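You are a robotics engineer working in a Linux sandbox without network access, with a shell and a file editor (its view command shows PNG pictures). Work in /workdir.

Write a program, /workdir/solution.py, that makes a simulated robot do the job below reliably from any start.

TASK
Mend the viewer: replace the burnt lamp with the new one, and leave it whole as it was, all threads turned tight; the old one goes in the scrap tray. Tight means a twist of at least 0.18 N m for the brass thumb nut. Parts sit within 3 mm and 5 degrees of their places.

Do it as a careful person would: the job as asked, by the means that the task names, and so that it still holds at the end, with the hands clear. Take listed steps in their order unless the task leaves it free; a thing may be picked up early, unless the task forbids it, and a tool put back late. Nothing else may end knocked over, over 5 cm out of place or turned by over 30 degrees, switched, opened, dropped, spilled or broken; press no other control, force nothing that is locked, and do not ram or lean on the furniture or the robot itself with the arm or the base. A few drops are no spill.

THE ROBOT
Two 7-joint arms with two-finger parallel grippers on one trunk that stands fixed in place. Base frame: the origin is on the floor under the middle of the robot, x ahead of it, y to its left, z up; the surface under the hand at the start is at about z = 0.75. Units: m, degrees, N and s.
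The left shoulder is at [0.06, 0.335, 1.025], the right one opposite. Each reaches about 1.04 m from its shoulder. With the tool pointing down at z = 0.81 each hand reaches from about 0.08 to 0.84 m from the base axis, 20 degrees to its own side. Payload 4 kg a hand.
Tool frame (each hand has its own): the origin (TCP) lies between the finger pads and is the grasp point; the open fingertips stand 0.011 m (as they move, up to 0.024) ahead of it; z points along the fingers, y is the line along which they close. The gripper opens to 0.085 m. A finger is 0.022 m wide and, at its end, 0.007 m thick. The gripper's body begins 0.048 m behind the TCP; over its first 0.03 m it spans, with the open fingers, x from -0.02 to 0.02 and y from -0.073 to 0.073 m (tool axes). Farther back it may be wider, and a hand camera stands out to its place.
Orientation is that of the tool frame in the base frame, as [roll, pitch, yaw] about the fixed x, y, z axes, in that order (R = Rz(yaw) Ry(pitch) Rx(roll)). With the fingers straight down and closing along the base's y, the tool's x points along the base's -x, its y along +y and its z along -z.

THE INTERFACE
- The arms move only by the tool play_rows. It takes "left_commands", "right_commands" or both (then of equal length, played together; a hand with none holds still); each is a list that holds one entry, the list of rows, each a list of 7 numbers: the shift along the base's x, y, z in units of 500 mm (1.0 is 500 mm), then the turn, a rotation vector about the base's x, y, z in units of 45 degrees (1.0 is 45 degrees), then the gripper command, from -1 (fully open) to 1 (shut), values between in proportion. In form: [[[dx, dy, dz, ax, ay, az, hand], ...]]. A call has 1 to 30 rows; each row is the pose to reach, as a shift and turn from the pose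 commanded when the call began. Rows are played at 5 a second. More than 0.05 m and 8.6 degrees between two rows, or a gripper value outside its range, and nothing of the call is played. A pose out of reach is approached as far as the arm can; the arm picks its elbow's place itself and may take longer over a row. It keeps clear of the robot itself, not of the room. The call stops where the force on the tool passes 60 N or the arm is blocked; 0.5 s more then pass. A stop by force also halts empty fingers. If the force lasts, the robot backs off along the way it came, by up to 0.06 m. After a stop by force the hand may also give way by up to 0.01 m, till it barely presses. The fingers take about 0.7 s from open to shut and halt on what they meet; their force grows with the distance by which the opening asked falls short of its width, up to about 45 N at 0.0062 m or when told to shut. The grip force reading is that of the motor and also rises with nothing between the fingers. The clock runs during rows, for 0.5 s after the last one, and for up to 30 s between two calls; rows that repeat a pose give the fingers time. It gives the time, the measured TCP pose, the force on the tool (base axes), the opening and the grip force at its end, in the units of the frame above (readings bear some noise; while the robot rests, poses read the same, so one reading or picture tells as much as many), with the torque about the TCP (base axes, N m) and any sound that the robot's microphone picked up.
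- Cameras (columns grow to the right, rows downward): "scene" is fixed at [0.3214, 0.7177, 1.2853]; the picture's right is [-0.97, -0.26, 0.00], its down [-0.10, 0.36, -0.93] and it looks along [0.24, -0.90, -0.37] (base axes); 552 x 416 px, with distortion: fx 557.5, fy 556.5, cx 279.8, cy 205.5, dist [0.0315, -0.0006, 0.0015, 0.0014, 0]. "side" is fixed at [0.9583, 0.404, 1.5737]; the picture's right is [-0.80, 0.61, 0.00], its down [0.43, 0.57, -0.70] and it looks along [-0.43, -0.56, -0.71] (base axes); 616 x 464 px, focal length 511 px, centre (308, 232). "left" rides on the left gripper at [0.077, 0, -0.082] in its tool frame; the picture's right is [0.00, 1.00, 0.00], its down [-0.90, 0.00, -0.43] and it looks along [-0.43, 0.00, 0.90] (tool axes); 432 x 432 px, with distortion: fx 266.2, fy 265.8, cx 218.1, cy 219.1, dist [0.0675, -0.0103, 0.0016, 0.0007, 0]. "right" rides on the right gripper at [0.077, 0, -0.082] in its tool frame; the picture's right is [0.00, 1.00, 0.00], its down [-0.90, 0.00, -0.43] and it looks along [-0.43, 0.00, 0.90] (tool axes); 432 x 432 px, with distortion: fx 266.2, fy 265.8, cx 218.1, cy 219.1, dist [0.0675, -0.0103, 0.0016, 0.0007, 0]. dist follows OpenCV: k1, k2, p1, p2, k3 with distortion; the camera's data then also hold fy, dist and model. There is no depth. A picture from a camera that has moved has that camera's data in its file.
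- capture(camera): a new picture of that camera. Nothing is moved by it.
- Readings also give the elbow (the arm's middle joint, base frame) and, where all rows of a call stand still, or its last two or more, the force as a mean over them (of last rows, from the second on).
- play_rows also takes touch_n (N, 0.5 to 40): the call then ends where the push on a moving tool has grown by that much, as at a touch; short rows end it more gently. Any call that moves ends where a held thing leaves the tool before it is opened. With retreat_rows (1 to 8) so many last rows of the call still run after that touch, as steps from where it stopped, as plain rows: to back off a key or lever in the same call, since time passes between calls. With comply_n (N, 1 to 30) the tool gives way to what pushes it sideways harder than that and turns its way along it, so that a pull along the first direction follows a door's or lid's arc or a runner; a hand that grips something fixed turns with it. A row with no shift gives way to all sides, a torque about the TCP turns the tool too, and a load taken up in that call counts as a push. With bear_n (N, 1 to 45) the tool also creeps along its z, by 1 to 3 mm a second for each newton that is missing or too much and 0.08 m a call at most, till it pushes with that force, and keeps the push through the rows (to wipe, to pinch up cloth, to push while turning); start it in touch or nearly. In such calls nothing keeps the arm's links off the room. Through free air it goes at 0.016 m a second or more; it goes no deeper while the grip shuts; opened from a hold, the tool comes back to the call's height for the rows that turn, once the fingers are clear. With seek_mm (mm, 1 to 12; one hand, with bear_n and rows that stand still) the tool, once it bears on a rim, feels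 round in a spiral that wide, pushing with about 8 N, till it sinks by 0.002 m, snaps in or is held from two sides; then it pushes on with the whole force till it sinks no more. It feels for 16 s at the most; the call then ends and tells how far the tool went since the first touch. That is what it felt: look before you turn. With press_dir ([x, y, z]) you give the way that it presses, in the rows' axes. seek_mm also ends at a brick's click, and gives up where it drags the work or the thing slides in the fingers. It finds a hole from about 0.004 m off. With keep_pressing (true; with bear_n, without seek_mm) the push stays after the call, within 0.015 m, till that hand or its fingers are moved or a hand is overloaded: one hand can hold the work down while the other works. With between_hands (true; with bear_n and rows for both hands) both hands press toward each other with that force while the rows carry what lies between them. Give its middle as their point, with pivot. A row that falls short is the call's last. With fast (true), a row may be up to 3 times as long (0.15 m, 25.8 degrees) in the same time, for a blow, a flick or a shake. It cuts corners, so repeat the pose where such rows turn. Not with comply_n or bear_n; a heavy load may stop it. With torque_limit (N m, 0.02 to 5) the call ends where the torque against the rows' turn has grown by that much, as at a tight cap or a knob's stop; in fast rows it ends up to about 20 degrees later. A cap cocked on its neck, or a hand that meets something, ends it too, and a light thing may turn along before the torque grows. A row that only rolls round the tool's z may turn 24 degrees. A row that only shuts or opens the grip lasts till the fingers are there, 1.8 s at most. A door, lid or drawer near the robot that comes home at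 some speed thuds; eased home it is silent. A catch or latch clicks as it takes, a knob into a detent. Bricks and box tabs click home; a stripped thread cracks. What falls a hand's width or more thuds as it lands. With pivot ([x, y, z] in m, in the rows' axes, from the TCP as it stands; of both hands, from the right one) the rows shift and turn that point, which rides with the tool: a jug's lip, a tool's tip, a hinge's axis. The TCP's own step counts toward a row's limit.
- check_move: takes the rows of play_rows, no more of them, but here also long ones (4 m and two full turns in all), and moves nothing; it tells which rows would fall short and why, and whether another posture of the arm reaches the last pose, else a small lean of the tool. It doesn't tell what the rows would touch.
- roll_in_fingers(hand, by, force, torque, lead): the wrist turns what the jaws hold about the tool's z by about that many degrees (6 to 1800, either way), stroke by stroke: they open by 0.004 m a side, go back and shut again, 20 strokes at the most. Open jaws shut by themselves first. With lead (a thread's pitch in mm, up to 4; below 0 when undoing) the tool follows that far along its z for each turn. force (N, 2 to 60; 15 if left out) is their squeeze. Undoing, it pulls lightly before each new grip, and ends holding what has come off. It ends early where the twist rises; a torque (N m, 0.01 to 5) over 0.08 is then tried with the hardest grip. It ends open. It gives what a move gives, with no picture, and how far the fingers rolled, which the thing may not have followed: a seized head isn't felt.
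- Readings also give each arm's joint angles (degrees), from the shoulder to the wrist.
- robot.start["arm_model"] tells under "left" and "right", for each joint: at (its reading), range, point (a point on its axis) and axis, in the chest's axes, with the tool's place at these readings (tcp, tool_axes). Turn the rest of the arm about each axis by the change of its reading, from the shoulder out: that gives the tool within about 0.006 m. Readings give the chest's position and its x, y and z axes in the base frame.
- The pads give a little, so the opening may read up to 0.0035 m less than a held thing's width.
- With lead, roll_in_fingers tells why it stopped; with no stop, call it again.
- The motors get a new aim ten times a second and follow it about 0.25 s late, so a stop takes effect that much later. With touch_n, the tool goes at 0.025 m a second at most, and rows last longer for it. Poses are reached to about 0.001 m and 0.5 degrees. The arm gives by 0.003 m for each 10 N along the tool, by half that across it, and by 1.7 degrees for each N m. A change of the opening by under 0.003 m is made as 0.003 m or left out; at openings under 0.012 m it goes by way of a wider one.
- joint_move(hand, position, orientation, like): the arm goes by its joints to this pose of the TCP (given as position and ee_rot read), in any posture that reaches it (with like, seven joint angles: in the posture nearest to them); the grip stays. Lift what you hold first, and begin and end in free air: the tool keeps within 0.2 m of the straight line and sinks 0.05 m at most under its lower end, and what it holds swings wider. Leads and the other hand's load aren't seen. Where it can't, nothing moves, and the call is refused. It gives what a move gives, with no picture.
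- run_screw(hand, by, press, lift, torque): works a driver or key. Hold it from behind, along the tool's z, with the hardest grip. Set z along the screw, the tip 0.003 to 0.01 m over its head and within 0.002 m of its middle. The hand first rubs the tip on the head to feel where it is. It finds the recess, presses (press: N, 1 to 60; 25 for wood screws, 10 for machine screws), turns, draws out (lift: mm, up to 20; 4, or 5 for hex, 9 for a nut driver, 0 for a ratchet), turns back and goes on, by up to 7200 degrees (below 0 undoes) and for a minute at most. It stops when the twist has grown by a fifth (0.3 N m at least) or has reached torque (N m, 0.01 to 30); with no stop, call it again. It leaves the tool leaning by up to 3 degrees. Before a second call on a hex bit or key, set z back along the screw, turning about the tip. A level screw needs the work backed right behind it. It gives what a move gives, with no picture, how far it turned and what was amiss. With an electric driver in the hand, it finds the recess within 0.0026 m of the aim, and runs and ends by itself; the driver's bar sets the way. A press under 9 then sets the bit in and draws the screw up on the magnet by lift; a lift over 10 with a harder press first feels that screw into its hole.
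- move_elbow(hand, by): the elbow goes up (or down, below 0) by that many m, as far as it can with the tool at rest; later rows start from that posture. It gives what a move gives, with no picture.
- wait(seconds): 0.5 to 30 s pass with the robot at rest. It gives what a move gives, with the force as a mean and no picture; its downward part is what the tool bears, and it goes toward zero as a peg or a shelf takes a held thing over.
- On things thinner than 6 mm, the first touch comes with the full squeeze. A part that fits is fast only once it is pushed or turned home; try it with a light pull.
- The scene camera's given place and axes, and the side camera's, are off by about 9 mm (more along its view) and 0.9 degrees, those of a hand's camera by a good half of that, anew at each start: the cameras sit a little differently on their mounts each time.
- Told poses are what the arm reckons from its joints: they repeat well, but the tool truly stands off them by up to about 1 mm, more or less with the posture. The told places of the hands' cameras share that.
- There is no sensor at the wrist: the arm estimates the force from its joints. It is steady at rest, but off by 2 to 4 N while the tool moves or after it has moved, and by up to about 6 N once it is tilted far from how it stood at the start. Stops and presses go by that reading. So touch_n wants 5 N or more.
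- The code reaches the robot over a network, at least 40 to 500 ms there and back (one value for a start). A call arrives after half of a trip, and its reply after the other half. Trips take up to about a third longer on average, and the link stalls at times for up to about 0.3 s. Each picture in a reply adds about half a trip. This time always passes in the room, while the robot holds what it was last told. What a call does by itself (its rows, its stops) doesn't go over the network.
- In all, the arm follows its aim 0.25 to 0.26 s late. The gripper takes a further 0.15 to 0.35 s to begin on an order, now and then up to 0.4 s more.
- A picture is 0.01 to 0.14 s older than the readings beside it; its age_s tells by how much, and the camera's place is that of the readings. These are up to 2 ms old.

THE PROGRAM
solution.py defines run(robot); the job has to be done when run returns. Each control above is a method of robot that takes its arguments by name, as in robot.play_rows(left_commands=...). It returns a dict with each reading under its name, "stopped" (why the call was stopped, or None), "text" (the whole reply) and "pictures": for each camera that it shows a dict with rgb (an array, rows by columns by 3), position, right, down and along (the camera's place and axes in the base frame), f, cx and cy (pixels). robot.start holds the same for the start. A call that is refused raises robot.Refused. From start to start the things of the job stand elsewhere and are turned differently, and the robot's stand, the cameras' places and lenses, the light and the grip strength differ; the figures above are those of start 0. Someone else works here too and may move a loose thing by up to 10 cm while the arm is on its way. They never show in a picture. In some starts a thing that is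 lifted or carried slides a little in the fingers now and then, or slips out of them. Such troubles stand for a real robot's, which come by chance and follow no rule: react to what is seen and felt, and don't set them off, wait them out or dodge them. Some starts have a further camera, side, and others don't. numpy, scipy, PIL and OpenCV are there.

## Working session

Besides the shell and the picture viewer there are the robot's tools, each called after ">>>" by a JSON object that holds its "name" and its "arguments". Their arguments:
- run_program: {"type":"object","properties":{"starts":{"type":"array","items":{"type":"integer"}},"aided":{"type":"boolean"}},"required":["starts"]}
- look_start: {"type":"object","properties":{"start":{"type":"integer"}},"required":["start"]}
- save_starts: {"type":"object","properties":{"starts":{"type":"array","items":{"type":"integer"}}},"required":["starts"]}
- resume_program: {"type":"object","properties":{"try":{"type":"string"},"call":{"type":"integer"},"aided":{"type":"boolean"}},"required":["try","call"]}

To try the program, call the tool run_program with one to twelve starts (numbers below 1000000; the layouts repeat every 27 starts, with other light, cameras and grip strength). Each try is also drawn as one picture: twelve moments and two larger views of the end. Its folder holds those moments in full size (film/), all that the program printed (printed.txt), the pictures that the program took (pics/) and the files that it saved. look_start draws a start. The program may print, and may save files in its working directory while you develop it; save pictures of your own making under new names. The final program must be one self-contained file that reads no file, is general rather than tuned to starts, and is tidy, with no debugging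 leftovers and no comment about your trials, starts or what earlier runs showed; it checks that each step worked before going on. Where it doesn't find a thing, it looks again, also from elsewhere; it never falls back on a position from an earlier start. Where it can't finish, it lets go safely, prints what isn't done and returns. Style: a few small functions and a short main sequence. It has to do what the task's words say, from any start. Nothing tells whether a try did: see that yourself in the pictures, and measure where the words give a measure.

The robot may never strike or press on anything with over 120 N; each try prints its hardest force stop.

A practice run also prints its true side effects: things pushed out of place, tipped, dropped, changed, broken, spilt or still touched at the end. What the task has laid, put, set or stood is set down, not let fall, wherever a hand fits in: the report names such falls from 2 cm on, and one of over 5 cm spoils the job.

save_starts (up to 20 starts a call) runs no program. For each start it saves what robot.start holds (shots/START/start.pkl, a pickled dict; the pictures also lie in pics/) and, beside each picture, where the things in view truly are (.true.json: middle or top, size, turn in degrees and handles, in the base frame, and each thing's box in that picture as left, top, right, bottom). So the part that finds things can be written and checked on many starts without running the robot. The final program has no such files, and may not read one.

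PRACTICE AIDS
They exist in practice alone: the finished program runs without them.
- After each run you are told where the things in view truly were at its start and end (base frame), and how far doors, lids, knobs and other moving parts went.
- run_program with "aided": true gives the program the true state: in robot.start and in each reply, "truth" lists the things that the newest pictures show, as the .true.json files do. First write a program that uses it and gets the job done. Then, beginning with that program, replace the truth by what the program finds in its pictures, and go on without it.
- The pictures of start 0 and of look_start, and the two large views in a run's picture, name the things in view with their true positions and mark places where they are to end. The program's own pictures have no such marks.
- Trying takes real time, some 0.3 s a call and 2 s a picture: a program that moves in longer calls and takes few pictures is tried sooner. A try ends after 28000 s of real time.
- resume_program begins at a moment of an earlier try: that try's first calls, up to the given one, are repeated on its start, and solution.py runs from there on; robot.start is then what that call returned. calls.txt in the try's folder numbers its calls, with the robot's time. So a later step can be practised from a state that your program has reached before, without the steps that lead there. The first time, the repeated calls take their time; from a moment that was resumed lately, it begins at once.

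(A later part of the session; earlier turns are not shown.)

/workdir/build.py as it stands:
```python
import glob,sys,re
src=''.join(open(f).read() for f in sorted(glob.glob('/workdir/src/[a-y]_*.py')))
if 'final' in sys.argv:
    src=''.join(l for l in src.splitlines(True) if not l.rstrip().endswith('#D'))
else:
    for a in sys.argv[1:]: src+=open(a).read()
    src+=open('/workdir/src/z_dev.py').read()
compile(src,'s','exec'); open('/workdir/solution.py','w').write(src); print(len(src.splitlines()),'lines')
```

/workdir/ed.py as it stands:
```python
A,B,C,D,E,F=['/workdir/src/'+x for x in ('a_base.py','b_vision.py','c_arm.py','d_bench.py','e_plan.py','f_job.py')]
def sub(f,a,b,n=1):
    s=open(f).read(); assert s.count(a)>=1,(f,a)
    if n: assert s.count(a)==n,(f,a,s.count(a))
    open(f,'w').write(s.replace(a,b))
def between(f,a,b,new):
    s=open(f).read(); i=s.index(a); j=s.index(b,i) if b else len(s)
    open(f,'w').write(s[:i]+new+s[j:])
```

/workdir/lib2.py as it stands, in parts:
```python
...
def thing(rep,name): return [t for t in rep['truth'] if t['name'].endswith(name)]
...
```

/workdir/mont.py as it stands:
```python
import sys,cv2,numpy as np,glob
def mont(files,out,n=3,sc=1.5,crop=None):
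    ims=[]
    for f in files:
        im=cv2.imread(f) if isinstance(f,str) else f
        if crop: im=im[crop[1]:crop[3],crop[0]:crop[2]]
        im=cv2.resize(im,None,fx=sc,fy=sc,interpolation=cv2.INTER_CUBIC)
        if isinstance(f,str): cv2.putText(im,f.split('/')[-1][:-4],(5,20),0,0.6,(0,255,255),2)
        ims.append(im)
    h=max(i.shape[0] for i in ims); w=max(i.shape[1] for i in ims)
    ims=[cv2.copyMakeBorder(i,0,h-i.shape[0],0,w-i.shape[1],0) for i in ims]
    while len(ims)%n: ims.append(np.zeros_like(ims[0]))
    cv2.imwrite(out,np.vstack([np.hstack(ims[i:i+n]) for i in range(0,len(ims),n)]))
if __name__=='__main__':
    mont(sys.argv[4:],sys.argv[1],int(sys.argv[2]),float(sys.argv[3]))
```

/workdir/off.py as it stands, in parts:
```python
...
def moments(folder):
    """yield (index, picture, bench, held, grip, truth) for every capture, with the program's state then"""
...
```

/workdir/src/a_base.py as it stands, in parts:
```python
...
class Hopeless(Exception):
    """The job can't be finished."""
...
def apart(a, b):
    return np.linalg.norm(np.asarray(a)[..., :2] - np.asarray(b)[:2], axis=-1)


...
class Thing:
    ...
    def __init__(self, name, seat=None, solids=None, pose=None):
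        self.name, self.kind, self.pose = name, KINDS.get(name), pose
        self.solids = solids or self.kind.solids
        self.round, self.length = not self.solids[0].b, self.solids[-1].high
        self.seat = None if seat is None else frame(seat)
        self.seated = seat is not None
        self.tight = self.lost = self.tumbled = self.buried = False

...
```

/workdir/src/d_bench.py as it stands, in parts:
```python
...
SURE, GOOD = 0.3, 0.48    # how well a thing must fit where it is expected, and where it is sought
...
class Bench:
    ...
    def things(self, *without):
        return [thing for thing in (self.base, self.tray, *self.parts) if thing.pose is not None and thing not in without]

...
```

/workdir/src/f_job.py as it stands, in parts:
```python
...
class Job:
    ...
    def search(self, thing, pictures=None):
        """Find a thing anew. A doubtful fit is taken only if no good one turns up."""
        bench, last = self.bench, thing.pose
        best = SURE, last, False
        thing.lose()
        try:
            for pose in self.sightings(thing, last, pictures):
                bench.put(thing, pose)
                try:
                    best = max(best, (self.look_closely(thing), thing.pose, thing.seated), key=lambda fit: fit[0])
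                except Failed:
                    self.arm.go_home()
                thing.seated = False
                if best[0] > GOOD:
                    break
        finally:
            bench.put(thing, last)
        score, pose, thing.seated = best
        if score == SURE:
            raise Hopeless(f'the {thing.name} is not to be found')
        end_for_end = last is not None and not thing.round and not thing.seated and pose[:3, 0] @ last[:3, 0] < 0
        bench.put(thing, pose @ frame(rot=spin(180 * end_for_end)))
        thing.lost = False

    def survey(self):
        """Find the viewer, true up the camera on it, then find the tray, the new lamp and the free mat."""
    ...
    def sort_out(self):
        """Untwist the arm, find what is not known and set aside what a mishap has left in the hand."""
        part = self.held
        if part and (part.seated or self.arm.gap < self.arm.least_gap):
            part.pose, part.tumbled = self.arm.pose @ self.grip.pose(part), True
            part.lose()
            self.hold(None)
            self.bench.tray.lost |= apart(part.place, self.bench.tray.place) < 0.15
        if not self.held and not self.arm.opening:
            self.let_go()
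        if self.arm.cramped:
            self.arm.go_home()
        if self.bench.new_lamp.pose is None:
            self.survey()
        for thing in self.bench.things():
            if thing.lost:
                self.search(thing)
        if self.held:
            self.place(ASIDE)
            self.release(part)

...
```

View /workdir/v/a.png

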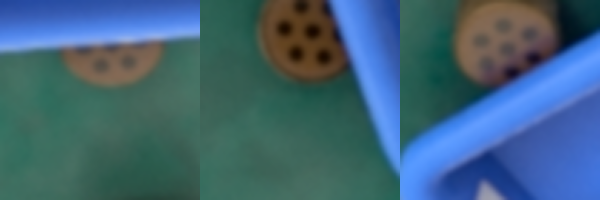

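```bash
cd /workdir && cp v/a.png v/b.png; cat > t36.py <<'E'
from off import *
ms=list(moments('runs/024_start150'))
for k in (20,60,80,83,84,103,105,109):
    p,b,h,g=ms[k][2]()
    print(k,[(t['name'],t.get('centre',t.get('top')),t.get('tilt')) for t in p.truth if 'lamp' in t['name'] or 'tray' in t['name']], b.new_lamp.place, b.tray.place)
E
python3 t36.py; grep -n -E "^==|INJECT|mishap" runs/024_start150/log.txt | head -30
```

```text
20 [('lamp', [0.682, -0.11, 0.763], 0), ('scrap tray', [0.562, -0.006, 0.753], None)] [ 0.6817 -0.1095  0.75  ] [ 0.5612 -0.0053  0.75  ]
60 [('lamp', [0.682, -0.11, 0.763], 0), ('scrap tray', [0.562, -0.006, 0.753], None), ('scrap tray', [0.562, -0.006, 0.77], 0)] [ 0.6817 -0.1095  0.75  ] [ 0.5612 -0.0053  0.75  ]
80 [('lamp', [0.682, -0.11, 0.763], 0), ('scrap tray', [0.562, -0.022, 0.753], None), ('scrap tray', [0.562, -0.022, 0.77], 0)] [ 0.6817 -0.1095  0.75  ] [ 0.5612 -0.0053  0.75  ]
83 [('lamp', [0.682, -0.11, 0.763], 0), ('burnt lamp', [0.637, 0.201, 0.785], 0), ('scrap tray', [0.562, -0.022, 0.753], None), ('scrap tray', [0.562, -0.022, 0.77], 0)] [ 0.6817 -0.1095  0.75  ] [ 0.5612 -0.0053  0.75  ]
84 [('lamp', [0.682, -0.11, 0.763], 0), ('burnt lamp', [0.544, 0.049, 0.763], 0), ('scrap tray', [0.562, -0.024, 0.753], None), ('scrap tray', [0.562, -0.024, 0.77], 0)] [ 0.6817 -0.1095  0.75  ] [ 0.5612 -0.0053  0.75  ]
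103 [('lamp', [0.682, -0.11, 0.763], 0), ('burnt lamp', [0.544, 0.049, 0.763], 0), ('scrap tray', [0.562, -0.024, 0.753], None), ('scrap tray', [0.562, -0.024, 0.77], 0)] [ 0.6817 -0.1095  0.75  ] [ 0.5612 -0.0053  0.75  ]
105 [('lamp', [0.682, -0.11, 0.763], 0), ('burnt lamp', [0.544, 0.049, 0.763], 0), ('scrap tray', [0.562, -0.024, 0.753], None), ('scrap tray', [0.562, -0.024, 0.77], 0)] [ 0.6817 -0.1095  0.75  ] [ 0.5612 -0.0053  0.75  ]
109 [('lamp', [0.682, -0.11, 0.763], 0), ('burnt lamp', [0.544, 0.049, 0.763], 0), ('scrap tray', [0.562, -0.024, 0.753], None), ('scrap tray', [0.562, -0.024, 0.77], 0)] [ 0.6817 -0.1095  0.75  ] [ 0.5612 -0.0053  0.75  ]
39:== nut aside
99:== nut aside
160:== bridge aside
182:== sleeve aside
204:== sleeve aside
215:INJECT sleeve [0.6096, 0.1339, 0.9113] 0.0
217:!! mishap the part slipped out of the fingers
230:== sleeve aside
263:== sleeve aside
297:== sleeve aside
330:== plate aside
341:INJECT plate [0.606, 0.2228, 0.9373] 0.0
343:!! mishap the part slipped out of the fingers
357:== bridge aside
379:== plate aside
388:!! mishap the fingers missed the plate
402:== plate aside
426:== diffuser aside
449:== burnt lamp into the tray
460:INJECT burnt lamp [0.6098, 0.1249, 0.836] 0.0
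462:!! mishap the part slipped out of the fingers
573:== burnt lamp into the tray
578:!! mishap the burnt lamp is not where it should be
```

```bash
cd /workdir && python3 - <<'E'
from ed import *
sub(F,"""            self.bench.tray.lost |= apart(part.place, self.bench.tray.place) < 0.15
""","")
sub(F,"""        if score == SURE:
            raise Hopeless(f'the {thing.name} is not to be found')
""","""        bench.tray.lost |= thing.tumbled    # what falls may knock it
        if score == SURE:
            thing.misses += 1
            raise (Hopeless if thing.misses > 1 else Failed)(f'the {thing.name} is not to be found')
""")
sub(F,"""        for thing in self.bench.things():
            if thing.lost:
                self.search(thing)
""","""        while lost := [thing for thing in self.bench.things() if thing.lost]:
            self.search(lost[0])
""")
sub(A,"""        self.seated = seat is not None
""","""        self.seated, self.misses = seat is not None, 0
""")
sub(F,"""        thing.lost = False

    def survey""","""        thing.lost, thing.misses = False, 0

    def survey""")
E
python3 build.py drop.py
```

```text
1571 lines
```

>>> {"name": "run_program", "arguments": {"starts": [146,148,150,159,160,161,162,163,164,165], "aided": true}}

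```text
start 146: the program ran to its end; ended at 1014 s after 538 calls; force stops 0; side effects: none; picture: runs/025_start146/film.png
truly, at the start (base frame, m): viewer base middle [0.523, -0.049, 0.821], turned -80.0 degrees; lamp middle [0.589, 0.124, 0.763], turned 96.0 degrees; white diffuser middle [0.523, -0.049, 0.79], turned -80.0 degrees; stage plate middle [0.523, -0.049, 0.814], turned -80.0 degrees; camera bridge middle [0.523, -0.049, 0.901], turned -80.0 degrees; black spacer sleeve middle [0.512, 0.02, 0.845], turned -80.0 degrees; black spacer sleeve middle [0.535, -0.118, 0.845], turned -80.0 degrees; brass thumb nut middle [0.512, 0.02, 0.889], turned -80.0 degrees; brass thumb nut middle [0.535, -0.118, 0.889], turned -80.0 degrees; scrap tray top [0.693, -0.109, 0.753], turned -98.0 degrees; scrap tray middle [0.693, -0.109, 0.77], turned 82.0 degrees
truly, at the end (base frame, m): viewer base middle [0.525, -0.049, 0.821], turned -79.0 degrees; lamp middle [0.525, -0.05, 0.785], turned -176.0 degrees; white diffuser middle [0.525, -0.05, 0.79], turned -79.0 degrees; stage plate middle [0.525, -0.049, 0.817], turned -80.0 degrees; camera bridge middle [0.374, 0.055, 0.781], turned -90.0 degrees; black spacer sleeve middle [0.631, 0.056, 0.775], turned -77.0 degrees; black spacer sleeve middle [0.662, 0.303, 0.76], turned -60.0 degrees; brass thumb nut middle [0.495, 0.145, 0.757], turned 45.0 degrees; brass thumb nut middle [0.39, -0.11, 0.757], turned -44.0 degrees; burnt lamp middle [0.694, -0.112, 0.766], turned -65.0 degrees; scrap tray top [0.693, -0.109, 0.753], turned -98.0 degrees; yellow catch cup middle [0.655, 0.485, 0.771], turned -90.0 degrees; red catch cup middle [0.745, 0.485, 0.771], turned -90.0 degrees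; green catch cup middle [0.565, 0.485, 0.771], turned -90.0 degrees; stepped roller middle [0.668, 0.583, 0.773], turned 90.0 degrees; leaflet middle [0.936, 0.079, 0.883], turned -86.0 degrees
Starting over: the part slipped out of the fingers.
Starting over: the part slipped out of the fingers.
Starting over: the part slipped out of the fingers.
Starting over: the sleeve met something on its way down.
Starting over: the sleeve met something on its way down.
Starting over: the sleeve met something on its way down.
Starting over: the sleeve met something on its way down.
Starting over: the sleeve met something on its way down.
Starting over: the sleeve met something on its way down.
Starting over: the sleeve met something on its way down.
Starting over: the sleeve met something on its way down.
Starting over: the sleeve met something on its way down.
Starting over: the sleeve met something on its way down.
Starting over: the sleeve met something on its way down.
Starting over: the sleeve met something on its way down.
Starting over: the sleeve met something on its way down.
Starting over: the sleeve met something on its way down.
Starting over: the sleeve met something on its way down.
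Starting over: the sleeve met something on its way down.
Starting over: the sleeve met something on its way down.
Starting over: the sleeve met something on its way down.
Starting over: the sleeve met something on its way down.
Stopped, because the sleeve could not be set into its place. Not done: sleeve into its place, sleeve into its place, bridge into its place, nut into its place, nut into its place, nut tight, nut tight
While withdrawing: the sleeve met something on its way down.

start 148: the program ran to its end; ended at 1556 s after 744 calls; force stops 0; side effects: none; picture: runs/025_start148/film.png
truly, at the start (base frame, m): viewer base middle [0.635, -0.005, 0.821], turned -58.0 degrees; lamp middle [0.64, 0.169, 0.763], turned 122.0 degrees; white diffuser middle [0.635, -0.005, 0.79], turned -58.0 degrees; stage plate middle [0.635, -0.005, 0.814], turned -58.0 degrees; camera bridge middle [0.635, -0.005, 0.901], turned -58.0 degrees; black spacer sleeve middle [0.598, 0.054, 0.845], turned -58.0 degrees; black spacer sleeve middle [0.672, -0.065, 0.845], turned -58.0 degrees; brass thumb nut middle [0.598, 0.054, 0.889], turned -58.0 degrees; brass thumb nut middle [0.672, -0.065, 0.889], turned -58.0 degrees; scrap tray top [0.57, -0.315, 0.753], turned 90.0 degrees; scrap tray middle [0.57, -0.315, 0.77], turned -90.0 degrees
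truly, at the end (base frame, m): viewer base middle [0.635, -0.005, 0.821], turned -59.0 degrees; lamp middle [0.636, -0.005, 0.785], turned -107.0 degrees; white diffuser middle [0.635, -0.005, 0.79], turned -34.0 degrees; stage plate middle [0.636, -0.005, 0.814], turned -59.0 degrees; camera bridge middle [0.635, -0.005, 0.901], turned -59.0 degrees; black spacer sleeve middle [0.599, 0.054, 0.845], turned -60.0 degrees; black spacer sleeve middle [0.671, -0.065, 0.845], turned -49.0 degrees; brass thumb nut middle [0.599, 0.054, 0.889], turned -48.0 degrees; brass thumb nut middle [0.671, -0.065, 0.89], turned -96.0 degrees; burnt lamp middle [0.571, -0.314, 0.766], turned -123.0 degrees; scrap tray top [0.57, -0.315, 0.753], turned 90.0 degrees; leaflet middle [0.859, -0.148, 0.883], turned -94.0 degrees; scrap tray middle [0.57, -0.315, 0.77], turned -90.0 degrees
Starting over: the part slipped out of the fingers.
Starting over: the part slipped out of the fingers.
Starting over: the diffuser is not where it should be.
Starting over: the part slipped out of the fingers.

start 150: the program ran to its end; ended at 1179 s after 526 calls; force stops 0; side effects: none; picture: runs/025_start150/film.png
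truly, at the start (base frame, m): viewer base middle [0.637, 0.2, 0.821], turned -58.0 degrees; lamp middle [0.682, -0.11, 0.763], turned 148.0 degrees; white diffuser middle [0.637, 0.2, 0.79], turned -58.0 degrees; stage plate middle [0.637, 0.2, 0.814], turned -58.0 degrees; camera bridge middle [0.637, 0.2, 0.901], turned -58.0 degrees; black spacer sleeve middle [0.6, 0.259, 0.845], turned -58.0 degrees; black spacer sleeve middle [0.674, 0.14, 0.845], turned -58.0 degrees; brass thumb nut middle [0.6, 0.259, 0.889], turned -58.0 degrees; brass thumb nut middle [0.674, 0.14, 0.889], turned -58.0 degrees; scrap tray top [0.562, -0.006, 0.753], turned -82.0 degrees; scrap tray middle [0.562, -0.006, 0.77], turned 98.0 degrees
truly, at the end (base frame, m): viewer base middle [0.637, 0.2, 0.821], turned -58.0 degrees; lamp middle [0.637, 0.2, 0.785], turned -86.0 degrees; white diffuser middle [0.637, 0.2, 0.79], turned -66.0 degrees; stage plate middle [0.637, 0.2, 0.814], turned -58.0 degrees; camera bridge middle [0.637, 0.2, 0.901], turned -58.0 degrees; black spacer sleeve middle [0.6, 0.259, 0.845], turned -59.0 degrees; black spacer sleeve middle [0.674, 0.14, 0.845], turned -58.0 degrees; brass thumb nut middle [0.6, 0.26, 0.889], turned -134.0 degrees; brass thumb nut middle [0.674, 0.141, 0.89], turned 69.0 degrees; burnt lamp middle [0.563, -0.006, 0.766], turned -64.0 degrees; scrap tray top [0.562, -0.006, 0.753], turned -82.0 degrees; leaflet middle [0.892, 0.05, 0.883], turned -97.0 degrees; scrap tray middle [0.562, -0.006, 0.77], turned 98.0 degrees

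start 159: the program ran to its end; ended at 1371 s after 608 calls; force stops 0; side effects: none; picture: runs/025_start159/film.png
truly, at the start (base frame, m): viewer base middle [0.693, 0.142, 0.821], turned -64.0 degrees; lamp middle [0.54, 0.03, 0.763], turned -12.0 degrees; white diffuser middle [0.693, 0.142, 0.79], turned -64.0 degrees; stage plate middle [0.693, 0.142, 0.814], turned -64.0 degrees; camera bridge middle [0.693, 0.142, 0.901], turned -64.0 degrees; black spacer sleeve middle [0.662, 0.205, 0.845], turned -64.0 degrees; black spacer sleeve middle [0.724, 0.079, 0.845], turned -64.0 degrees; brass thumb nut middle [0.662, 0.205, 0.889], turned -64.0 degrees; brass thumb nut middle [0.724, 0.079, 0.889], turned -64.0 degrees; scrap tray top [0.567, -0.101, 0.753], turned 47.0 degrees; scrap tray middle [0.567, -0.101, 0.77], turned -133.0 degrees
truly, at the end (base frame, m): viewer base middle [0.693, 0.142, 0.821], turned -64.0 degrees; lamp middle [0.693, 0.142, 0.785], turned 113.0 degrees; white diffuser middle [0.694, 0.142, 0.79], turned -65.0 degrees; stage plate middle [0.693, 0.142, 0.814], turned -64.0 degrees; camera bridge middle [0.692, 0.142, 0.901], turned -64.0 degrees; black spacer sleeve middle [0.662, 0.205, 0.845], turned -65.0 degrees; black spacer sleeve middle [0.724, 0.079, 0.845], turned -106.0 degrees; brass thumb nut middle [0.662, 0.205, 0.889], turned -113.0 degrees; brass thumb nut middle [0.724, 0.079, 0.89], turned 54.0 degrees; burnt lamp middle [0.568, -0.101, 0.766], turned -57.0 degrees; scrap tray top [0.567, -0.101, 0.753], turned 47.0 degrees; leaflet middle [0.917, -0.051, 0.883], turned -83.0 degrees; scrap tray middle [0.567, -0.101, 0.77], turned -133.0 degrees
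Starting over: the part slipped out of the fingers.

start 160: the program ran to its end; ended at 1278 s after 625 calls; force stops 0; side effects: none; picture: runs/025_start160/film.png
truly, at the start (base frame, m): viewer base middle [0.623, 0.104, 0.821], turned -97.0 degrees; lamp middle [0.457, 0.028, 0.763], turned 143.0 degrees; white diffuser middle [0.623, 0.104, 0.79], turned -97.0 degrees; stage plate middle [0.623, 0.104, 0.814], turned -97.0 degrees; camera bridge middle [0.623, 0.104, 0.901], turned -97.0 degrees; black spacer sleeve middle [0.632, 0.173, 0.845], turned -97.0 degrees; black spacer sleeve middle [0.615, 0.035, 0.845], turned -97.0 degrees; brass thumb nut middle [0.632, 0.173, 0.889], turned -97.0 degrees; brass thumb nut middle [0.615, 0.035, 0.889], turned -97.0 degrees; scrap tray top [0.581, -0.089, 0.753], turned -18.0 degrees; green catch cup middle [0.515, 0.435, 0.771], turned -90.0 degrees
truly, at the end (base frame, m): viewer base middle [0.623, 0.104, 0.821], turned -97.0 degrees; lamp middle [0.623, 0.104, 0.785], turned -140.0 degrees; white diffuser middle [0.623, 0.104, 0.79], turned -98.0 degrees; stage plate middle [0.623, 0.104, 0.814], turned -97.0 degrees; camera bridge middle [0.623, 0.104, 0.901], turned -98.0 degrees; black spacer sleeve middle [0.632, 0.174, 0.845], turned -100.0 degrees; black spacer sleeve middle [0.614, 0.035, 0.845], turned -95.0 degrees; brass thumb nut middle [0.632, 0.173, 0.889], turned -158.0 degrees; brass thumb nut middle [0.614, 0.035, 0.89], turned -77.0 degrees; burnt lamp middle [0.581, -0.091, 0.766], turned -129.0 degrees; scrap tray top [0.581, -0.089, 0.753], turned -18.0 degrees; scrap tray middle [0.581, -0.089, 0.77], turned 162.0 degrees; leaflet middle [0.861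, 0.048, 0.883], turned -81.0 degrees
Starting over: the part slipped out of the fingers.
Starting over: the part slipped out of the fingers.
Starting over: the part slipped out of the fingers.
Starting over: the arm was stopped.

start 161: the program ran to its end; ended at 1388 s after 629 calls; force stops 0; side effects: none; picture: runs/025_start161/film.png
truly, at the start (base frame, m): viewer base middle [0.598, -0.059, 0.821], turned -90.0 degrees; lamp middle [0.417, 0.044, 0.763], turned 65.0 degrees; white diffuser middle [0.598, -0.059, 0.79], turned -90.0 degrees; stage plate middle [0.598, -0.059, 0.814], turned -90.0 degrees; camera bridge middle [0.598, -0.059, 0.901], turned -90.0 degrees; black spacer sleeve middle [0.599, 0.011, 0.845], turned -90.0 degrees; black spacer sleeve middle [0.598, -0.129, 0.845], turned -90.0 degrees; brass thumb nut middle [0.599, 0.011, 0.889], turned -90.0 degrees; brass thumb nut middle [0.598, -0.129, 0.889], turned -90.0 degrees; scrap tray top [0.52, -0.265, 0.753], turned 90.0 degrees; green catch cup middle [0.515, 0.435, 0.771], turned -90.0 degrees
truly, at the end (base frame, m): viewer base middle [0.598, -0.059, 0.821], turned -90.0 degrees; lamp middle [0.598, -0.059, 0.785], turned 145.0 degrees; white diffuser middle [0.598, -0.059, 0.79], turned -90.0 degrees; stage plate middle [0.598, -0.06, 0.814], turned -90.0 degrees; camera bridge middle [0.598, -0.059, 0.901], turned -90.0 degrees; black spacer sleeve middle [0.599, 0.011, 0.845], turned -92.0 degrees; black spacer sleeve middle [0.597, -0.129, 0.845], turned 5.0 degrees; brass thumb nut middle [0.599, 0.011, 0.889], turned 145.0 degrees; brass thumb nut middle [0.598, -0.129, 0.89], turned 87.0 degrees; burnt lamp middle [0.52, -0.265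, 0.766], turned -61.0 degrees; scrap tray top [0.52, -0.265, 0.753], turned 90.0 degrees; leaflet middle [0.816, -0.144, 0.883], turned -78.0 degrees; scrap tray middle [0.52, -0.265, 0.77], turned -90.0 degrees
Starting over: the part slipped out of the fingers.
Starting over: the nut is not where it should be.
Starting over: the part slipped out of the fingers.

start 162: the program ran to its end; ended at 1194 s after 608 calls; force stops 0; side effects: ls sleeve0 on the floor; picture: runs/025_start162/film.png
truly, at the start (base frame, m): viewer base middle [0.482, -0.01, 0.821], turned -60.0 degrees; lamp middle [0.593, -0.215, 0.763], turned 90.0 degrees; white diffuser middle [0.482, -0.01, 0.79], turned -60.0 degrees; stage plate middle [0.482, -0.01, 0.814], turned -60.0 degrees; camera bridge middle [0.482, -0.01, 0.901], turned -60.0 degrees; black spacer sleeve middle [0.447, 0.051, 0.845], turned -60.0 degrees; black spacer sleeve middle [0.517, -0.07, 0.845], turned -60.0 degrees; brass thumb nut middle [0.447, 0.051, 0.889], turned -60.0 degrees; brass thumb nut middle [0.518, -0.07, 0.889], turned -60.0 degrees; scrap tray top [0.73, -0.007, 0.753], turned -44.0 degrees; scrap tray middle [0.73, -0.007, 0.77], turned 136.0 degrees
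truly, at the end (base frame, m): viewer base middle [0.482, -0.01, 0.821], turned -59.0 degrees; lamp middle [0.482, -0.01, 0.785], turned 111.0 degrees; white diffuser middle [0.482, -0.009, 0.79], turned -63.0 degrees; stage plate middle [0.482, -0.01, 0.814], turned -59.0 degrees; camera bridge middle [0.556, 0.13, 0.781], turned -60.0 degrees; black spacer sleeve middle [0.157, -0.129, 0.01], turned -127.0 degrees; black spacer sleeve middle [0.517, -0.07, 0.845], turned 65.0 degrees; brass thumb nut middle [0.391, 0.16, 0.757], turned 75.0 degrees; brass thumb nut middle [0.45, -0.186, 0.757], turned -14.0 degrees; burnt lamp middle [0.73, -0.006, 0.766], turned -17.0 degrees; scrap tray top [0.73, -0.007, 0.753], turned -44.0 degrees; leaflet middle [0.94, -0.098, 0.883], turned -89.0 degrees; scrap tray middle [0.73, -0.007, 0.77], turned 136.0 degrees
Starting over: the part slipped out of the fingers.
Starting over: the part slipped out of the fingers.
Starting over: the part slipped out of the fingers.
Starting over: the sleeve is not to be found.
Stopped, because the sleeve is not to be found. Not done: sleeve into its place, bridge into its place, nut into its place, nut into its place, nut tight, nut tight

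start 163: the program ran to its end; ended at 1933 s after 848 calls; force stops 0; side effects: none; picture: runs/025_start163/film.png
truly, at the start (base frame, m): viewer base middle [0.728, 0.145, 0.821], turned -102.0 degrees; lamp middle [0.489, 0.106, 0.763], turned 128.0 degrees; white diffuser middle [0.728, 0.145, 0.79], turned -102.0 degrees; stage plate middle [0.728, 0.145, 0.814], turned -102.0 degrees; camera bridge middle [0.728, 0.145, 0.901], turned -102.0 degrees; black spacer sleeve middle [0.742, 0.213, 0.845], turned -102.0 degrees; black spacer sleeve middle [0.713, 0.076, 0.845], turned -102.0 degrees; brass thumb nut middle [0.742, 0.213, 0.889], turned -102.0 degrees; brass thumb nut middle [0.713, 0.076, 0.889], turned -102.0 degrees; scrap tray top [0.66, -0.135, 0.753], turned -133.0 degrees
truly, at the end (base frame, m): viewer base middle [0.728, 0.145, 0.821], turned -102.0 degrees; lamp middle [0.728, 0.145, 0.785], turned -123.0 degrees; white diffuser middle [0.728, 0.145, 0.79], turned -99.0 degrees; stage plate middle [0.728, 0.145, 0.814], turned -102.0 degrees; camera bridge middle [0.727, 0.146, 0.901], turned -102.0 degrees; black spacer sleeve middle [0.742, 0.214, 0.845], turned -12.0 degrees; black spacer sleeve middle [0.713, 0.077, 0.845], turned -103.0 degrees; brass thumb nut middle [0.742, 0.213, 0.889], turned 101.0 degrees; brass thumb nut middle [0.713, 0.076, 0.89], turned -90.0 degrees; burnt lamp middle [0.661, -0.136, 0.766], turned -91.0 degrees; scrap tray top [0.66, -0.135, 0.753], turned -133.0 degrees; scrap tray middle [0.66, -0.135, 0.77], turned 47.0 degrees; leaflet middle [1.014, 0.066, 0.883], turned -94.0 degrees
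Starting over: the part slipped out of the fingers.
Starting over: the fingers missed the sleeve.
Starting over: the bridge met something on its way down.
Starting over: the bridge is not where it should be.
Starting over: the plate is not where it should be.
Starting over: the part slipped out of the fingers.
Starting over: the bridge met something on its way down.
Starting over: the bridge met something on its way down.
Starting over: the part slipped out of the fingers.
Starting over: the part slipped out of the fingers.

start 164: the program ran to its end; ended at 1206 s after 577 calls; force stops 1, the hardest at 60 N; side effects: ls sleeve1 on the floor; picture: runs/025_start164/film.png
truly, at the start (base frame, m): viewer base middle [0.642, 0.112, 0.821], turned -43.0 degrees; lamp middle [0.671, -0.107, 0.763], turned -168.0 degrees; white diffuser middle [0.642, 0.112, 0.79], turned -43.0 degrees; stage plate middle [0.642, 0.112, 0.814], turned -43.0 degrees; camera bridge middle [0.642, 0.112, 0.901], turned -43.0 degrees; black spacer sleeve middle [0.591, 0.16, 0.845], turned -43.0 degrees; black spacer sleeve middle [0.693, 0.064, 0.845], turned -43.0 degrees; brass thumb nut middle [0.591, 0.16, 0.889], turned -43.0 degrees; brass thumb nut middle [0.693, 0.064, 0.889], turned -43.0 degrees; scrap tray top [0.57, -0.215, 0.753], turned 90.0 degrees
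truly, at the end (base frame, m): viewer base middle [0.642, 0.112, 0.821], turned -43.0 degrees; lamp middle [0.641, 0.112, 0.785], turned -40.0 degrees; white diffuser middle [0.642, 0.112, 0.79], turned -44.0 degrees; stage plate middle [0.642, 0.111, 0.814], turned -43.0 degrees; camera bridge middle [0.721, 0.235, 0.781], turned -30.0 degrees; black spacer sleeve middle [0.692, 0.064, 0.845], turned 179.0 degrees; black spacer sleeve middle [0.873, 0.801, 0.01], turned -118.0 degrees; brass thumb nut middle [0.555, 0.28, 0.757], turned 101.0 degrees; brass thumb nut middle [0.6, -0.035, 0.757], turned -35.0 degrees; burnt lamp middle [0.568, -0.215, 0.766], turned -127.0 degrees; scrap tray top [0.57, -0.215, 0.753], turned 90.0 degrees; scrap tray middle [0.57, -0.215, 0.77], turned -90.0 degrees
Starting over: the part slipped out of the fingers.
Starting over: the part slipped out of the fingers.
Starting over: the part slipped out of the fingers.
Starting over: the sleeve is not where it should be.
Starting over: the sleeve is not where it should be.
Starting over: the sleeve is not to be found.
Starting over: row 1 steps farther than a row can; nothing moved.
Starting over: row 1 steps farther than a row can; nothing moved.
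Starting over: row 1 steps farther than a row can; nothing moved.
Starting over: row 1 steps farther than a row can; nothing moved.
Starting over: row 1 steps farther than a row can; nothing moved.
Starting over: row 1 steps farther than a row can; nothing moved.
Starting over: row 1 steps farther than a row can; nothing moved.
Starting over: row 1 steps farther than a row can; nothing moved.
Starting over: row 1 steps farther than a row can; nothing moved.
Starting over: row 1 steps farther than a row can; nothing moved.
Starting over: row 1 steps farther than a row can; nothing moved.
Starting over: row 1 steps farther than a row can; nothing moved.
Starting over: row 1 steps farther than a row can; nothing moved.
Starting over: row 1 steps farther than a row can; nothing moved.
Starting over: row 1 steps farther than a row can; nothing moved.
Starting over: row 1 steps farther than a row can; nothing moved.
Starting over: row 1 steps farther than a row can; nothing moved.
Starting over: row 1 steps farther than a row can; nothing moved.
Stopped, because the sleeve could not be set into its place. Not done: sleeve into its place, bridge into its place, nut into its place, nut into its place, nut tight, nut tight
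While withdrawing: row 1 steps farther than a row can; nothing moved.
While withdrawing: row 1 steps farther than a row can; nothing moved.

start 165: the program ran to its end; ended at 255 s after 128 calls; force stops 0; side effects: rs yellow was pushed out of place; picture: runs/025_start165/film.png
truly, at the start (base frame, m): viewer base middle [0.561, 0.024, 0.821], turned -165.0 degrees; lamp middle [0.643, 0.178, 0.763], turned 99.0 degrees; white diffuser middle [0.561, 0.024, 0.79], turned -165.0 degrees; stage plate middle [0.561, 0.024, 0.814], turned -165.0 degrees; camera bridge middle [0.561, 0.024, 0.901], turned -165.0 degrees; black spacer sleeve middle [0.628, 0.042, 0.845], turned -165.0 degrees; black spacer sleeve middle [0.493, 0.005, 0.845], turned -165.0 degrees; brass thumb nut middle [0.628, 0.042, 0.889], turned -165.0 degrees; brass thumb nut middle [0.493, 0.005, 0.889], turned -165.0 degrees; scrap tray top [0.52, -0.215, 0.753], turned 90.0 degrees
truly, at the end (base frame, m): viewer base middle [0.561, 0.024, 0.821], turned -165.0 degrees; lamp middle [0.643, 0.178, 0.763], turned 99.0 degrees; white diffuser middle [0.561, 0.024, 0.79], turned -165.0 degrees; stage plate middle [0.561, 0.024, 0.814], turned -165.0 degrees; camera bridge middle [0.56, 0.024, 0.901], turned -165.0 degrees; black spacer sleeve middle [0.628, 0.042, 0.845], turned -165.0 degrees; black spacer sleeve middle [0.493, 0.005, 0.845], turned -165.0 degrees; brass thumb nut middle [0.538, 0.546, 0.765], turned -91.0 degrees; brass thumb nut middle [0.493, 0.005, 0.889], turned -165.0 degrees; scrap tray top [0.52, -0.215, 0.753], turned 90.0 degrees; scrap tray middle [0.52, -0.215, 0.77], turned -90.0 degrees; leaflet middle [0.858, -0.081, 0.883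], turned -73.0 degrees
Starting over: the part slipped out of the fingers.
Starting over: the nut is not to be found.
Stopped, because the nut is not to be found. Not done: nut aside, nut aside, bridge aside, sleeve aside, sleeve aside, plate aside, diffuser aside, burnt lamp into the tray, new lamp into its place, nut into its place, nut tight, nut tight
```

```bash
cd /workdir; grep -n -m1 "met something on its way" runs/025_start146/log.txt; n=$(grep -n -m1 "met something on its way" runs/025_start146/log.txt | cut -d: -f1); sed -n "$((n-42)),$((n+14))p" runs/025_start146/log.txt | grep -v "^  pic\|^plan" | cut -c1-200
```

```text
633:!! mishap the sleeve met something on its way down
  m t839.5 [ 0.3787 -0.1664  0.8715] y146 l12.0 e0.0 err [-1.1  0.2  0.1] r[-0.3 -0.3  0.2] F[ 1.7  0.2 -0.2] gap 0.0853  
FIT close sleeve 0.00 [ 0.3753 -0.2004  0.75  ] tilt 0.0 moved [0. 0. 0.] err [-124.7  -55.4   -7. ] tilt 89 dyaw 0.0
  m t844.1 [ 0.4789 -0.4249  0.8715] y215 l-12.0 e28.5 err [0.5 1.1 0.8] r[0.  0.1 0.3] F[-2.7 -0.2 -1.5] gap 0.0853  
FIT close sleeve 0.23 [ 0.486  -0.4357  0.7413] tilt 45.3 moved [ 1.1 16.3 -8.7] err [  -8.2 -307.5  -23.1] tilt 89 dyaw 0.0
  m t847.8 [ 0.5053 -0.1234  0.8724] y230 l-12.0 e0.0 err [-1.3  0.  -0.5] r[-0.3 -0.1  0.2] F[ 0.1 -1.8 -0.7] gap 0.0853  
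  m t850.5 [ 0.4685 -0.1314  0.8715] y155 l12.0 e0.0 err [-0.4  0.1  0. ] r[-0.2 -0.2  0.2] F[ 0.5  1.5 -0.7] gap 0.0853  
  m t853.7 [ 0.4858 -0.1649  0.8715] y80 l-12.0 e0.0 err [-0.3  0.4 -0.7] r[-0.3 -0.   0.4] F[ 1.3 -0.8  0.4] gap 0.0853  
FIT close sleeve 0.50 [ 0.5225 -0.1341  0.782 ] tilt 90.0 moved [0. 0. 0.] err [ 0.2 -0.4  0. ] tilt 89 dyaw 0.0
  m t860.5 [ 0.6937 -0.1106  1.08  ] y162 l12.0 e14.1 err [-0.5  0.1 -1.3] r[-0.2  0.   0.4] F[ 0.  -0.5 -0.8] gap 0.0853  
search tray None [(0.74, [0.693, -0.109, 0.75])]
  m t863.8 [ 0.6948 -0.1402  0.9275] y93 l-12.0 e26.1 err [ 0.2  0.1 -0.5] r[-0.   0.   0.2] F[0.8 0.5 1.4] gap 0.0853  
  m t866.5 [ 0.6629 -0.1024  0.9275] y168 l12.0 e0.0 err [-0.4  0.4 -0.3] r[-0.2 -0.2  0.6] F[ 0.7 -0.6  0.3] gap 0.0853  
  m t869.3 [ 0.7076 -0.0813  0.9275] y243 l-12.0 e13.5 err [-0.5 -0.1  0.1] r[0.1 0.1 0.2] F[-0.8  0.  -0.9] gap 0.0853  
FIT close tray 0.62 [ 0.6932 -0.1104  0.75  ] tilt 0.0 moved [0. 0. 0.] err [ 0.2 -1.4  0. ] tilt None dyaw -0.6
== sleeve aside
  m t874.6 [ 0.494  -0.1486  0.842 ] y207 l20.0 e0.0 err [-0.3  1.1 -1.1] r[-0.2 -0.2  0.2] F[ 2.7 -2.2 -0.4] gap 0.0853  
FIT confirm sleeve 0.39 [ 0.5215 -0.1368  0.782 ] tilt 90.0 moved [-1.  -2.7  0. ] err [-1.2 -2.3  0. ] tilt 89 dyaw 0.0
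  m t876.1 [ 0.4925 -0.1502  0.842 ] y205 l20.0 e0.0 err [-0.4 -0.1 -0.2] r[-0.3 -0.3  0.4] F[0.6 1.9 0.2] gap 0.0346  
  m t879.1 [ 0.4925 -0.1502  0.782 ] y205 l20.0 e0.0 err [-0.2  0.4 -0.3] r[-0.3 -0.3  0.4] F[ 0.7 -0.7  1.2] gap 0.0346 {'touch_n': 10} 
  m t880.5 [ 0.4925 -0.1502  0.782 ] y205 l20.0 e0.0 err [-0.3  0.4 -0.7] r[-0.3 -0.3  0.4] F[ 0.8 -0.5  1.1] gap 0.0191  
  m t885.4 [ 0.4925 -0.1502  0.923 ] y205 l20.0 e0.0 err [-0.3  0.3 -0.7] r[-0.  -0.2  0.4] F[ 1.3  0.6 -0.5] gap 0.0191  
  m t888.0 [ 0.45  -0.2    0.782] y150 l20.0 e0.0 err [0.8 0.2 2. ] r[-0.4 -0.5  0.4] F[1.  2.2 3.6] gap 0.0191  
hold sleeve 27 zero 0.47 best 0.47 [0. 0.]
FIT held sleeve 0.00 [ 0.4788 -0.2157  0.7844] tilt 90.6 moved [0. 0. 0.] err [ 2.  -1.3  7.1] tilt 151 dyaw 0.0
  m t889.0 [ 0.45  -0.2    0.782] y150 l20.0 e0.0 err [0.7 0.1 2. ] r[-0.3 -0.4  0.4] F[1.  2.  3.8] gap 0.0191  
  m t890.2 [ 0.45 -0.2   0.76] y150 l20.0 e0.0 err [-0.3 -0.1 24.3] r[-0.5 -0.5  0.3] F[1.  0.3 2.3] gap 0.0191 {'touch_n': 10} stopped in row 3 (left hand): the force on the tool changed by as much a
!! mishap the sleeve met something on its way down
  m t894.2 [ 0.45  -0.2    0.782] y90 l20.0 e0.0 err [1.5 0.1 2.6] r[ 0.4  0.1 -0. ] F[-1.5 -0.5  3.9] gap 0.0191  
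hold sleeve 27 zero 0.38 best 0.38 [0. 0.]
FIT held sleeve 0.00 [ 0.4514 -0.2317  0.7843] tilt 89.6 moved [0. 0. 0.] err [-0.5 -2.7  7.5] tilt 152 dyaw 0.0
  m t895.2 [ 0.45  -0.2    0.782] y90 l20.0 e0.0 err [1.3 0.1 2.6] r[ 0.3 -0.  -0.1] F[-1.6 -0.9  3.6] gap 0.0191  
  m t896.4 [ 0.45 -0.2   0.76] y90 l20.0 e0.0 err [ 1.2  0.1 24.6] r[ 0.3 -0.  -0.1] F[-2.5 -1.   0.1] gap 0.0191 {'touch_n': 10} stopped in row 3 (left hand): the force on the tool changed by as much
!! mishap the sleeve met something on its way down
  m t899.3 [ 0.4512 -0.1998  0.802 ] y90 l20.0 e0.0 err [-1.2  0.5 -0.5] r[ 0.3 -0.  -0. ] F[-1.5  0.5 -1.9] gap 0.0191  
  m t904.9 [0.585 0.145 0.782] y120 l20.0 e0.0 err [-1.2 -1.3  1.9] r[ 0.  -0.2 -0. ] F[-2.4 -2.3  3.7] gap 0.0191  
hold sleeve 27 zero 0.39 best 0.39 [0. 0.]
FIT held sleeve 0.00 [0.5998 0.116  0.784 ] tilt 90.1 moved [0. 0. 0.] err [ 1.3 -2.3  7.9] tilt 149 dyaw 0.0
  m t905.9 [0.585 0.145 0.782] y120 l20.0 e0.0 err [-1.2 -0.7  1.7] r[ 0.  -0.1 -0.1] F[-2.1 -2.7  4.1] gap 0.0191  
  m t907.0 [0.585 0.145 0.76 ] y120 l20.0 e0.0 err [-1.3  0.3 24. ] r[ 0.4 -0.  -0. ] F[-2.  -0.9  1.2] gap 0.0191 {'touch_n': 10} stopped in row 3 (left hand): the force on the tool changed by as muc
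```

```bash
cd /workdir && grep -n -E "INJECT|mishap|FIT close|^==|home" runs/025_start164/log.txt | sed -n '/INJECT/,$p' | cut -c1-150 | grep -v "row 1" | tail -42;  n=$(grep -n -m1 "row 1 steps" runs/025_start164/log.txt | cut -d: -f1); sed -n "$((n-10)),$((n+2))p" runs/025_start164/log.txt | grep -v "^  pic\|^plan" | cut -c1-330
```

```text
306:FIT close tray 0.55 [ 0.5699 -0.2135  0.75  ] tilt 0.0 moved [0. 0. 0.] err [-0.1  1.5  0. ] tilt None dyaw -0.1
308:== burnt lamp into the tray
337:== new lamp into its place
375:== diffuser into its place
414:== plate into its place
426:INJECT plate [0.5401, 0.0575, 0.9155] 0.0
428:!! mishap the part slipped out of the fingers
440:FIT close plate 0.66 [0.5256 0.0476 0.8   ] tilt 0.0 moved [0. 0. 0.] err [-0.4  0.6  0. ] tilt 0 dyaw 0.4
450:FIT close tray 0.51 [ 0.5703 -0.2137  0.75  ] tilt 0.0 moved [0. 0. 0.] err [0.3 1.3 0. ] tilt None dyaw 0.1
452:== plate into its place
465:!! mishap the part slipped out of the fingers
477:FIT close plate 0.64 [0.4925 0.0201 0.75  ] tilt 0.0 moved [0. 0. 0.] err [-0.5  0.1  0. ] tilt 180 dyaw 0.3
487:FIT close tray 0.57 [ 0.5696 -0.2154  0.75  ] tilt 0.0 moved [0. 0. 0.] err [-0.4 -0.4  0. ] tilt None dyaw -0.0
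490:== plate aside
514:== plate into its place
553:== sleeve into its place
558:!! mishap the sleeve is not where it should be
568:FIT close sleeve 0.66 [ 0.3385 -0.0429  0.75  ] tilt 0.0 moved [0. 0. 0.] err [-0.5  0.1  0. ] tilt 0 dyaw 0.0
570:== sleeve into its place
607:== sleeve into its place
612:!! mishap the sleeve is not where it should be
622:FIT close sleeve 0.12 [0.2421 0.0151 0.76  ] tilt 90.0 moved [0. 0. 0.] err [-458.7  -25.5  -85. ] tilt 0 dyaw 0.0
629:FIT close sleeve 0.00 [0.3359 0.3789 0.75  ] tilt 0.0 moved [0. 0. 0.] err [-356.1  314.9  -70. ] tilt 0 dyaw 0.0
635:home [0.4506 0.1996 1.1062] 179.79930186688148
638:FIT close sleeve 0.17 [0.2347 0.0335 0.76  ] tilt 90.0 moved [0. 0. 0.] err [-457.3   -5.5  -85. ] tilt 0 dyaw 0.0
650:FIT close sleeve 0.16 [ 0.2287 -0.0411  0.76  ] tilt 90.0 moved [0. 0. 0.] err [-458.2 -129.6  -85. ] tilt 0 dyaw 0.0
655:FIT close sleeve 0.17 [ 0.2222 -0.0969  0.7534] tilt 86.9 moved [-4.6 -1.3 -6.6] err [-461.5 -184.5  -90.3] tilt 0 dyaw 0.0
662:FIT close sleeve 0.14 [0.2408 0.0812 0.76  ] tilt 90.0 moved [0. 0. 0.] err [-456.    41.7  -85. ] tilt 0 dyaw 0.0
676:FIT close sleeve 0.15 [ 0.2319 -0.0897  0.7576] tilt 98.8 moved [  5.6 -14.3  -2.4] err [-457.2 -129.2  -91.2] tilt 0 dyaw 0.0
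681:FIT close sleeve 0.21 [ 0.239  -0.1206  0.7665] tilt 106.5 moved [12.1 12.1  6.5] err [-453.5 -160.6  -85.6] tilt 0 dyaw 0.0
693:FIT close sleeve 0.00 [ 0.3737 -0.2087  0.75  ] tilt 0.0 moved [0. 0. 0.] err [-318.3 -272.7  -70. ] tilt 0 dyaw 0.0
696:FIT close sleeve 0.16 [0.2372 0.3695 0.76  ] tilt 90.0 moved [0. 0. 0.] err [-455.   330.5  -85. ] tilt 0 dyaw 0.0
699:FIT close sleeve 0.10 [0.2389 0.2745 0.76  ] tilt 90.0 moved [0. 0. 0.] err [-453.   185.5  -85. ] tilt 0 dyaw 0.0
700:!! mishap the sleeve is not to be found
710:FIT close tray 0.55 [ 0.568  -0.2156  0.75  ] tilt 0.0 moved [0. 0. 0.] err [-2.  -0.6  0. ] tilt None dyaw -0.0
720:FIT close sleeve 0.13 [0.2324 0.1162 0.76  ] tilt 90.0 moved [0. 0. 0.] err [-459.8   27.2  -85. ] tilt 0 dyaw 0.0
727:FIT close sleeve 0.00 [0.3345 0.3742 0.75  ] tilt 0.0 moved [0. 0. 0.] err [-357.5  310.2  -70. ] tilt 0 dyaw 0.0
734:FIT close sleeve 0.10 [ 0.2221 -0.0184  0.76  ] tilt 90.0 moved [0. 0. 0.] err [-464.1  -58.1  -85. ] tilt 0 dyaw 0.0
748:FIT close sleeve 0.11 [ 0.1934 -0.0879  0.76  ] tilt 90.0 moved [0. 0. 0.] err [-473.6 -151.8  -85. ] tilt 0 dyaw 0.0
755:FIT close sleeve 0.15 [0.234  0.1237 0.76  ] tilt 90.0 moved [0. 0. 0.] err [-458.1   34.7  -85. ] tilt 0 dyaw 0.0
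762:FIT close sleeve 0.10 [ 0.1966 -0.1035  0.76  ] tilt 90.0 moved [0. 0. 0.] err [-471.4 -174.5  -85. ] tilt 0 dyaw 0.0
773:home [0.4497 0.1996 1.1063] 180.0
  m t1166.8 [0.42 0.   1.08] y159 l12.0 e0.0 err [-0.6 -0.2 -0.1] r[-0.3 -0.3  0.1] F[-0.4 -1.3 -0.1] gap 0.0852  
  m t1169.8 [0.42 0.22 1.08] y171 l12.0 e0.0 err [-0.6 -0.2  0.1] r[-0.4 -0.4  0.1] F[ 0.4 -2.7 -0.1] gap 0.0852  
search sleeve 0.42 [(0.26, [0.541, -0.537, 0.76]), (0.18, [0.365, -0.535, 0.76]), (0.15, [0.242, 0.14, 0.75]), (0.13, [0.238, 0.031, 0.76]), (0.1, [0.239, 0.081, 0.75]), (0.03, [0.325, 0.102, 0.76])]
  m t1181.1 [ 0.5598 -0.514   0.8715] y175 l-12.0 e62.8 err [-3.1 35.6 13.3] r[6.6 2.6 0.9] F[ 2.3  3.2 -2.8] gap 0.0849  stopped in row 26 (left hand): the force on the tool passed its limit at 60 N (the readings are from after the stop); the commanded pose is now the measured one
  m t1183.5 [ 0.5565 -0.4774  1.1   ] y159 l0.0 e57.4 err [  -1.6    4.1 -171. ] r[ 7.8  7.4 -2.3] F[-0.3  0.5 -0.6] gap 0.0852  stopped in row 8 (left hand): the arm was blocked (hand on something outside); the commanded pose is now the measured one
  m t1189.7 [0.48  0.355 1.125] y148 l0.0 e0.0 err [ -2.6   1.4 -18.1] r[1.2 0.6 0.3] F[-0.6 -1.9 -1. ] gap 0.0852  
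home [0.4497 0.1996 1.1063] 180.0
  m t1199.3 [ 0.3944 -0.5166  0.8746] y166 l-12.0 e45.8 err [ 6.2 45.4 12.5] r[ 1.5  2.8 -3.5] F[-2.1  6.9  0.6] gap 0.0855  stopped in row 26 (left hand): the arm was blocked (hand on something outside); the commanded pose is now the measured one
!! mishap row 1 steps farther than a row can; nothing moved
!! mishap row 1 steps farther than a row can; nothing moved
!! mishap row 1 steps farther than a row can; nothing moved
```

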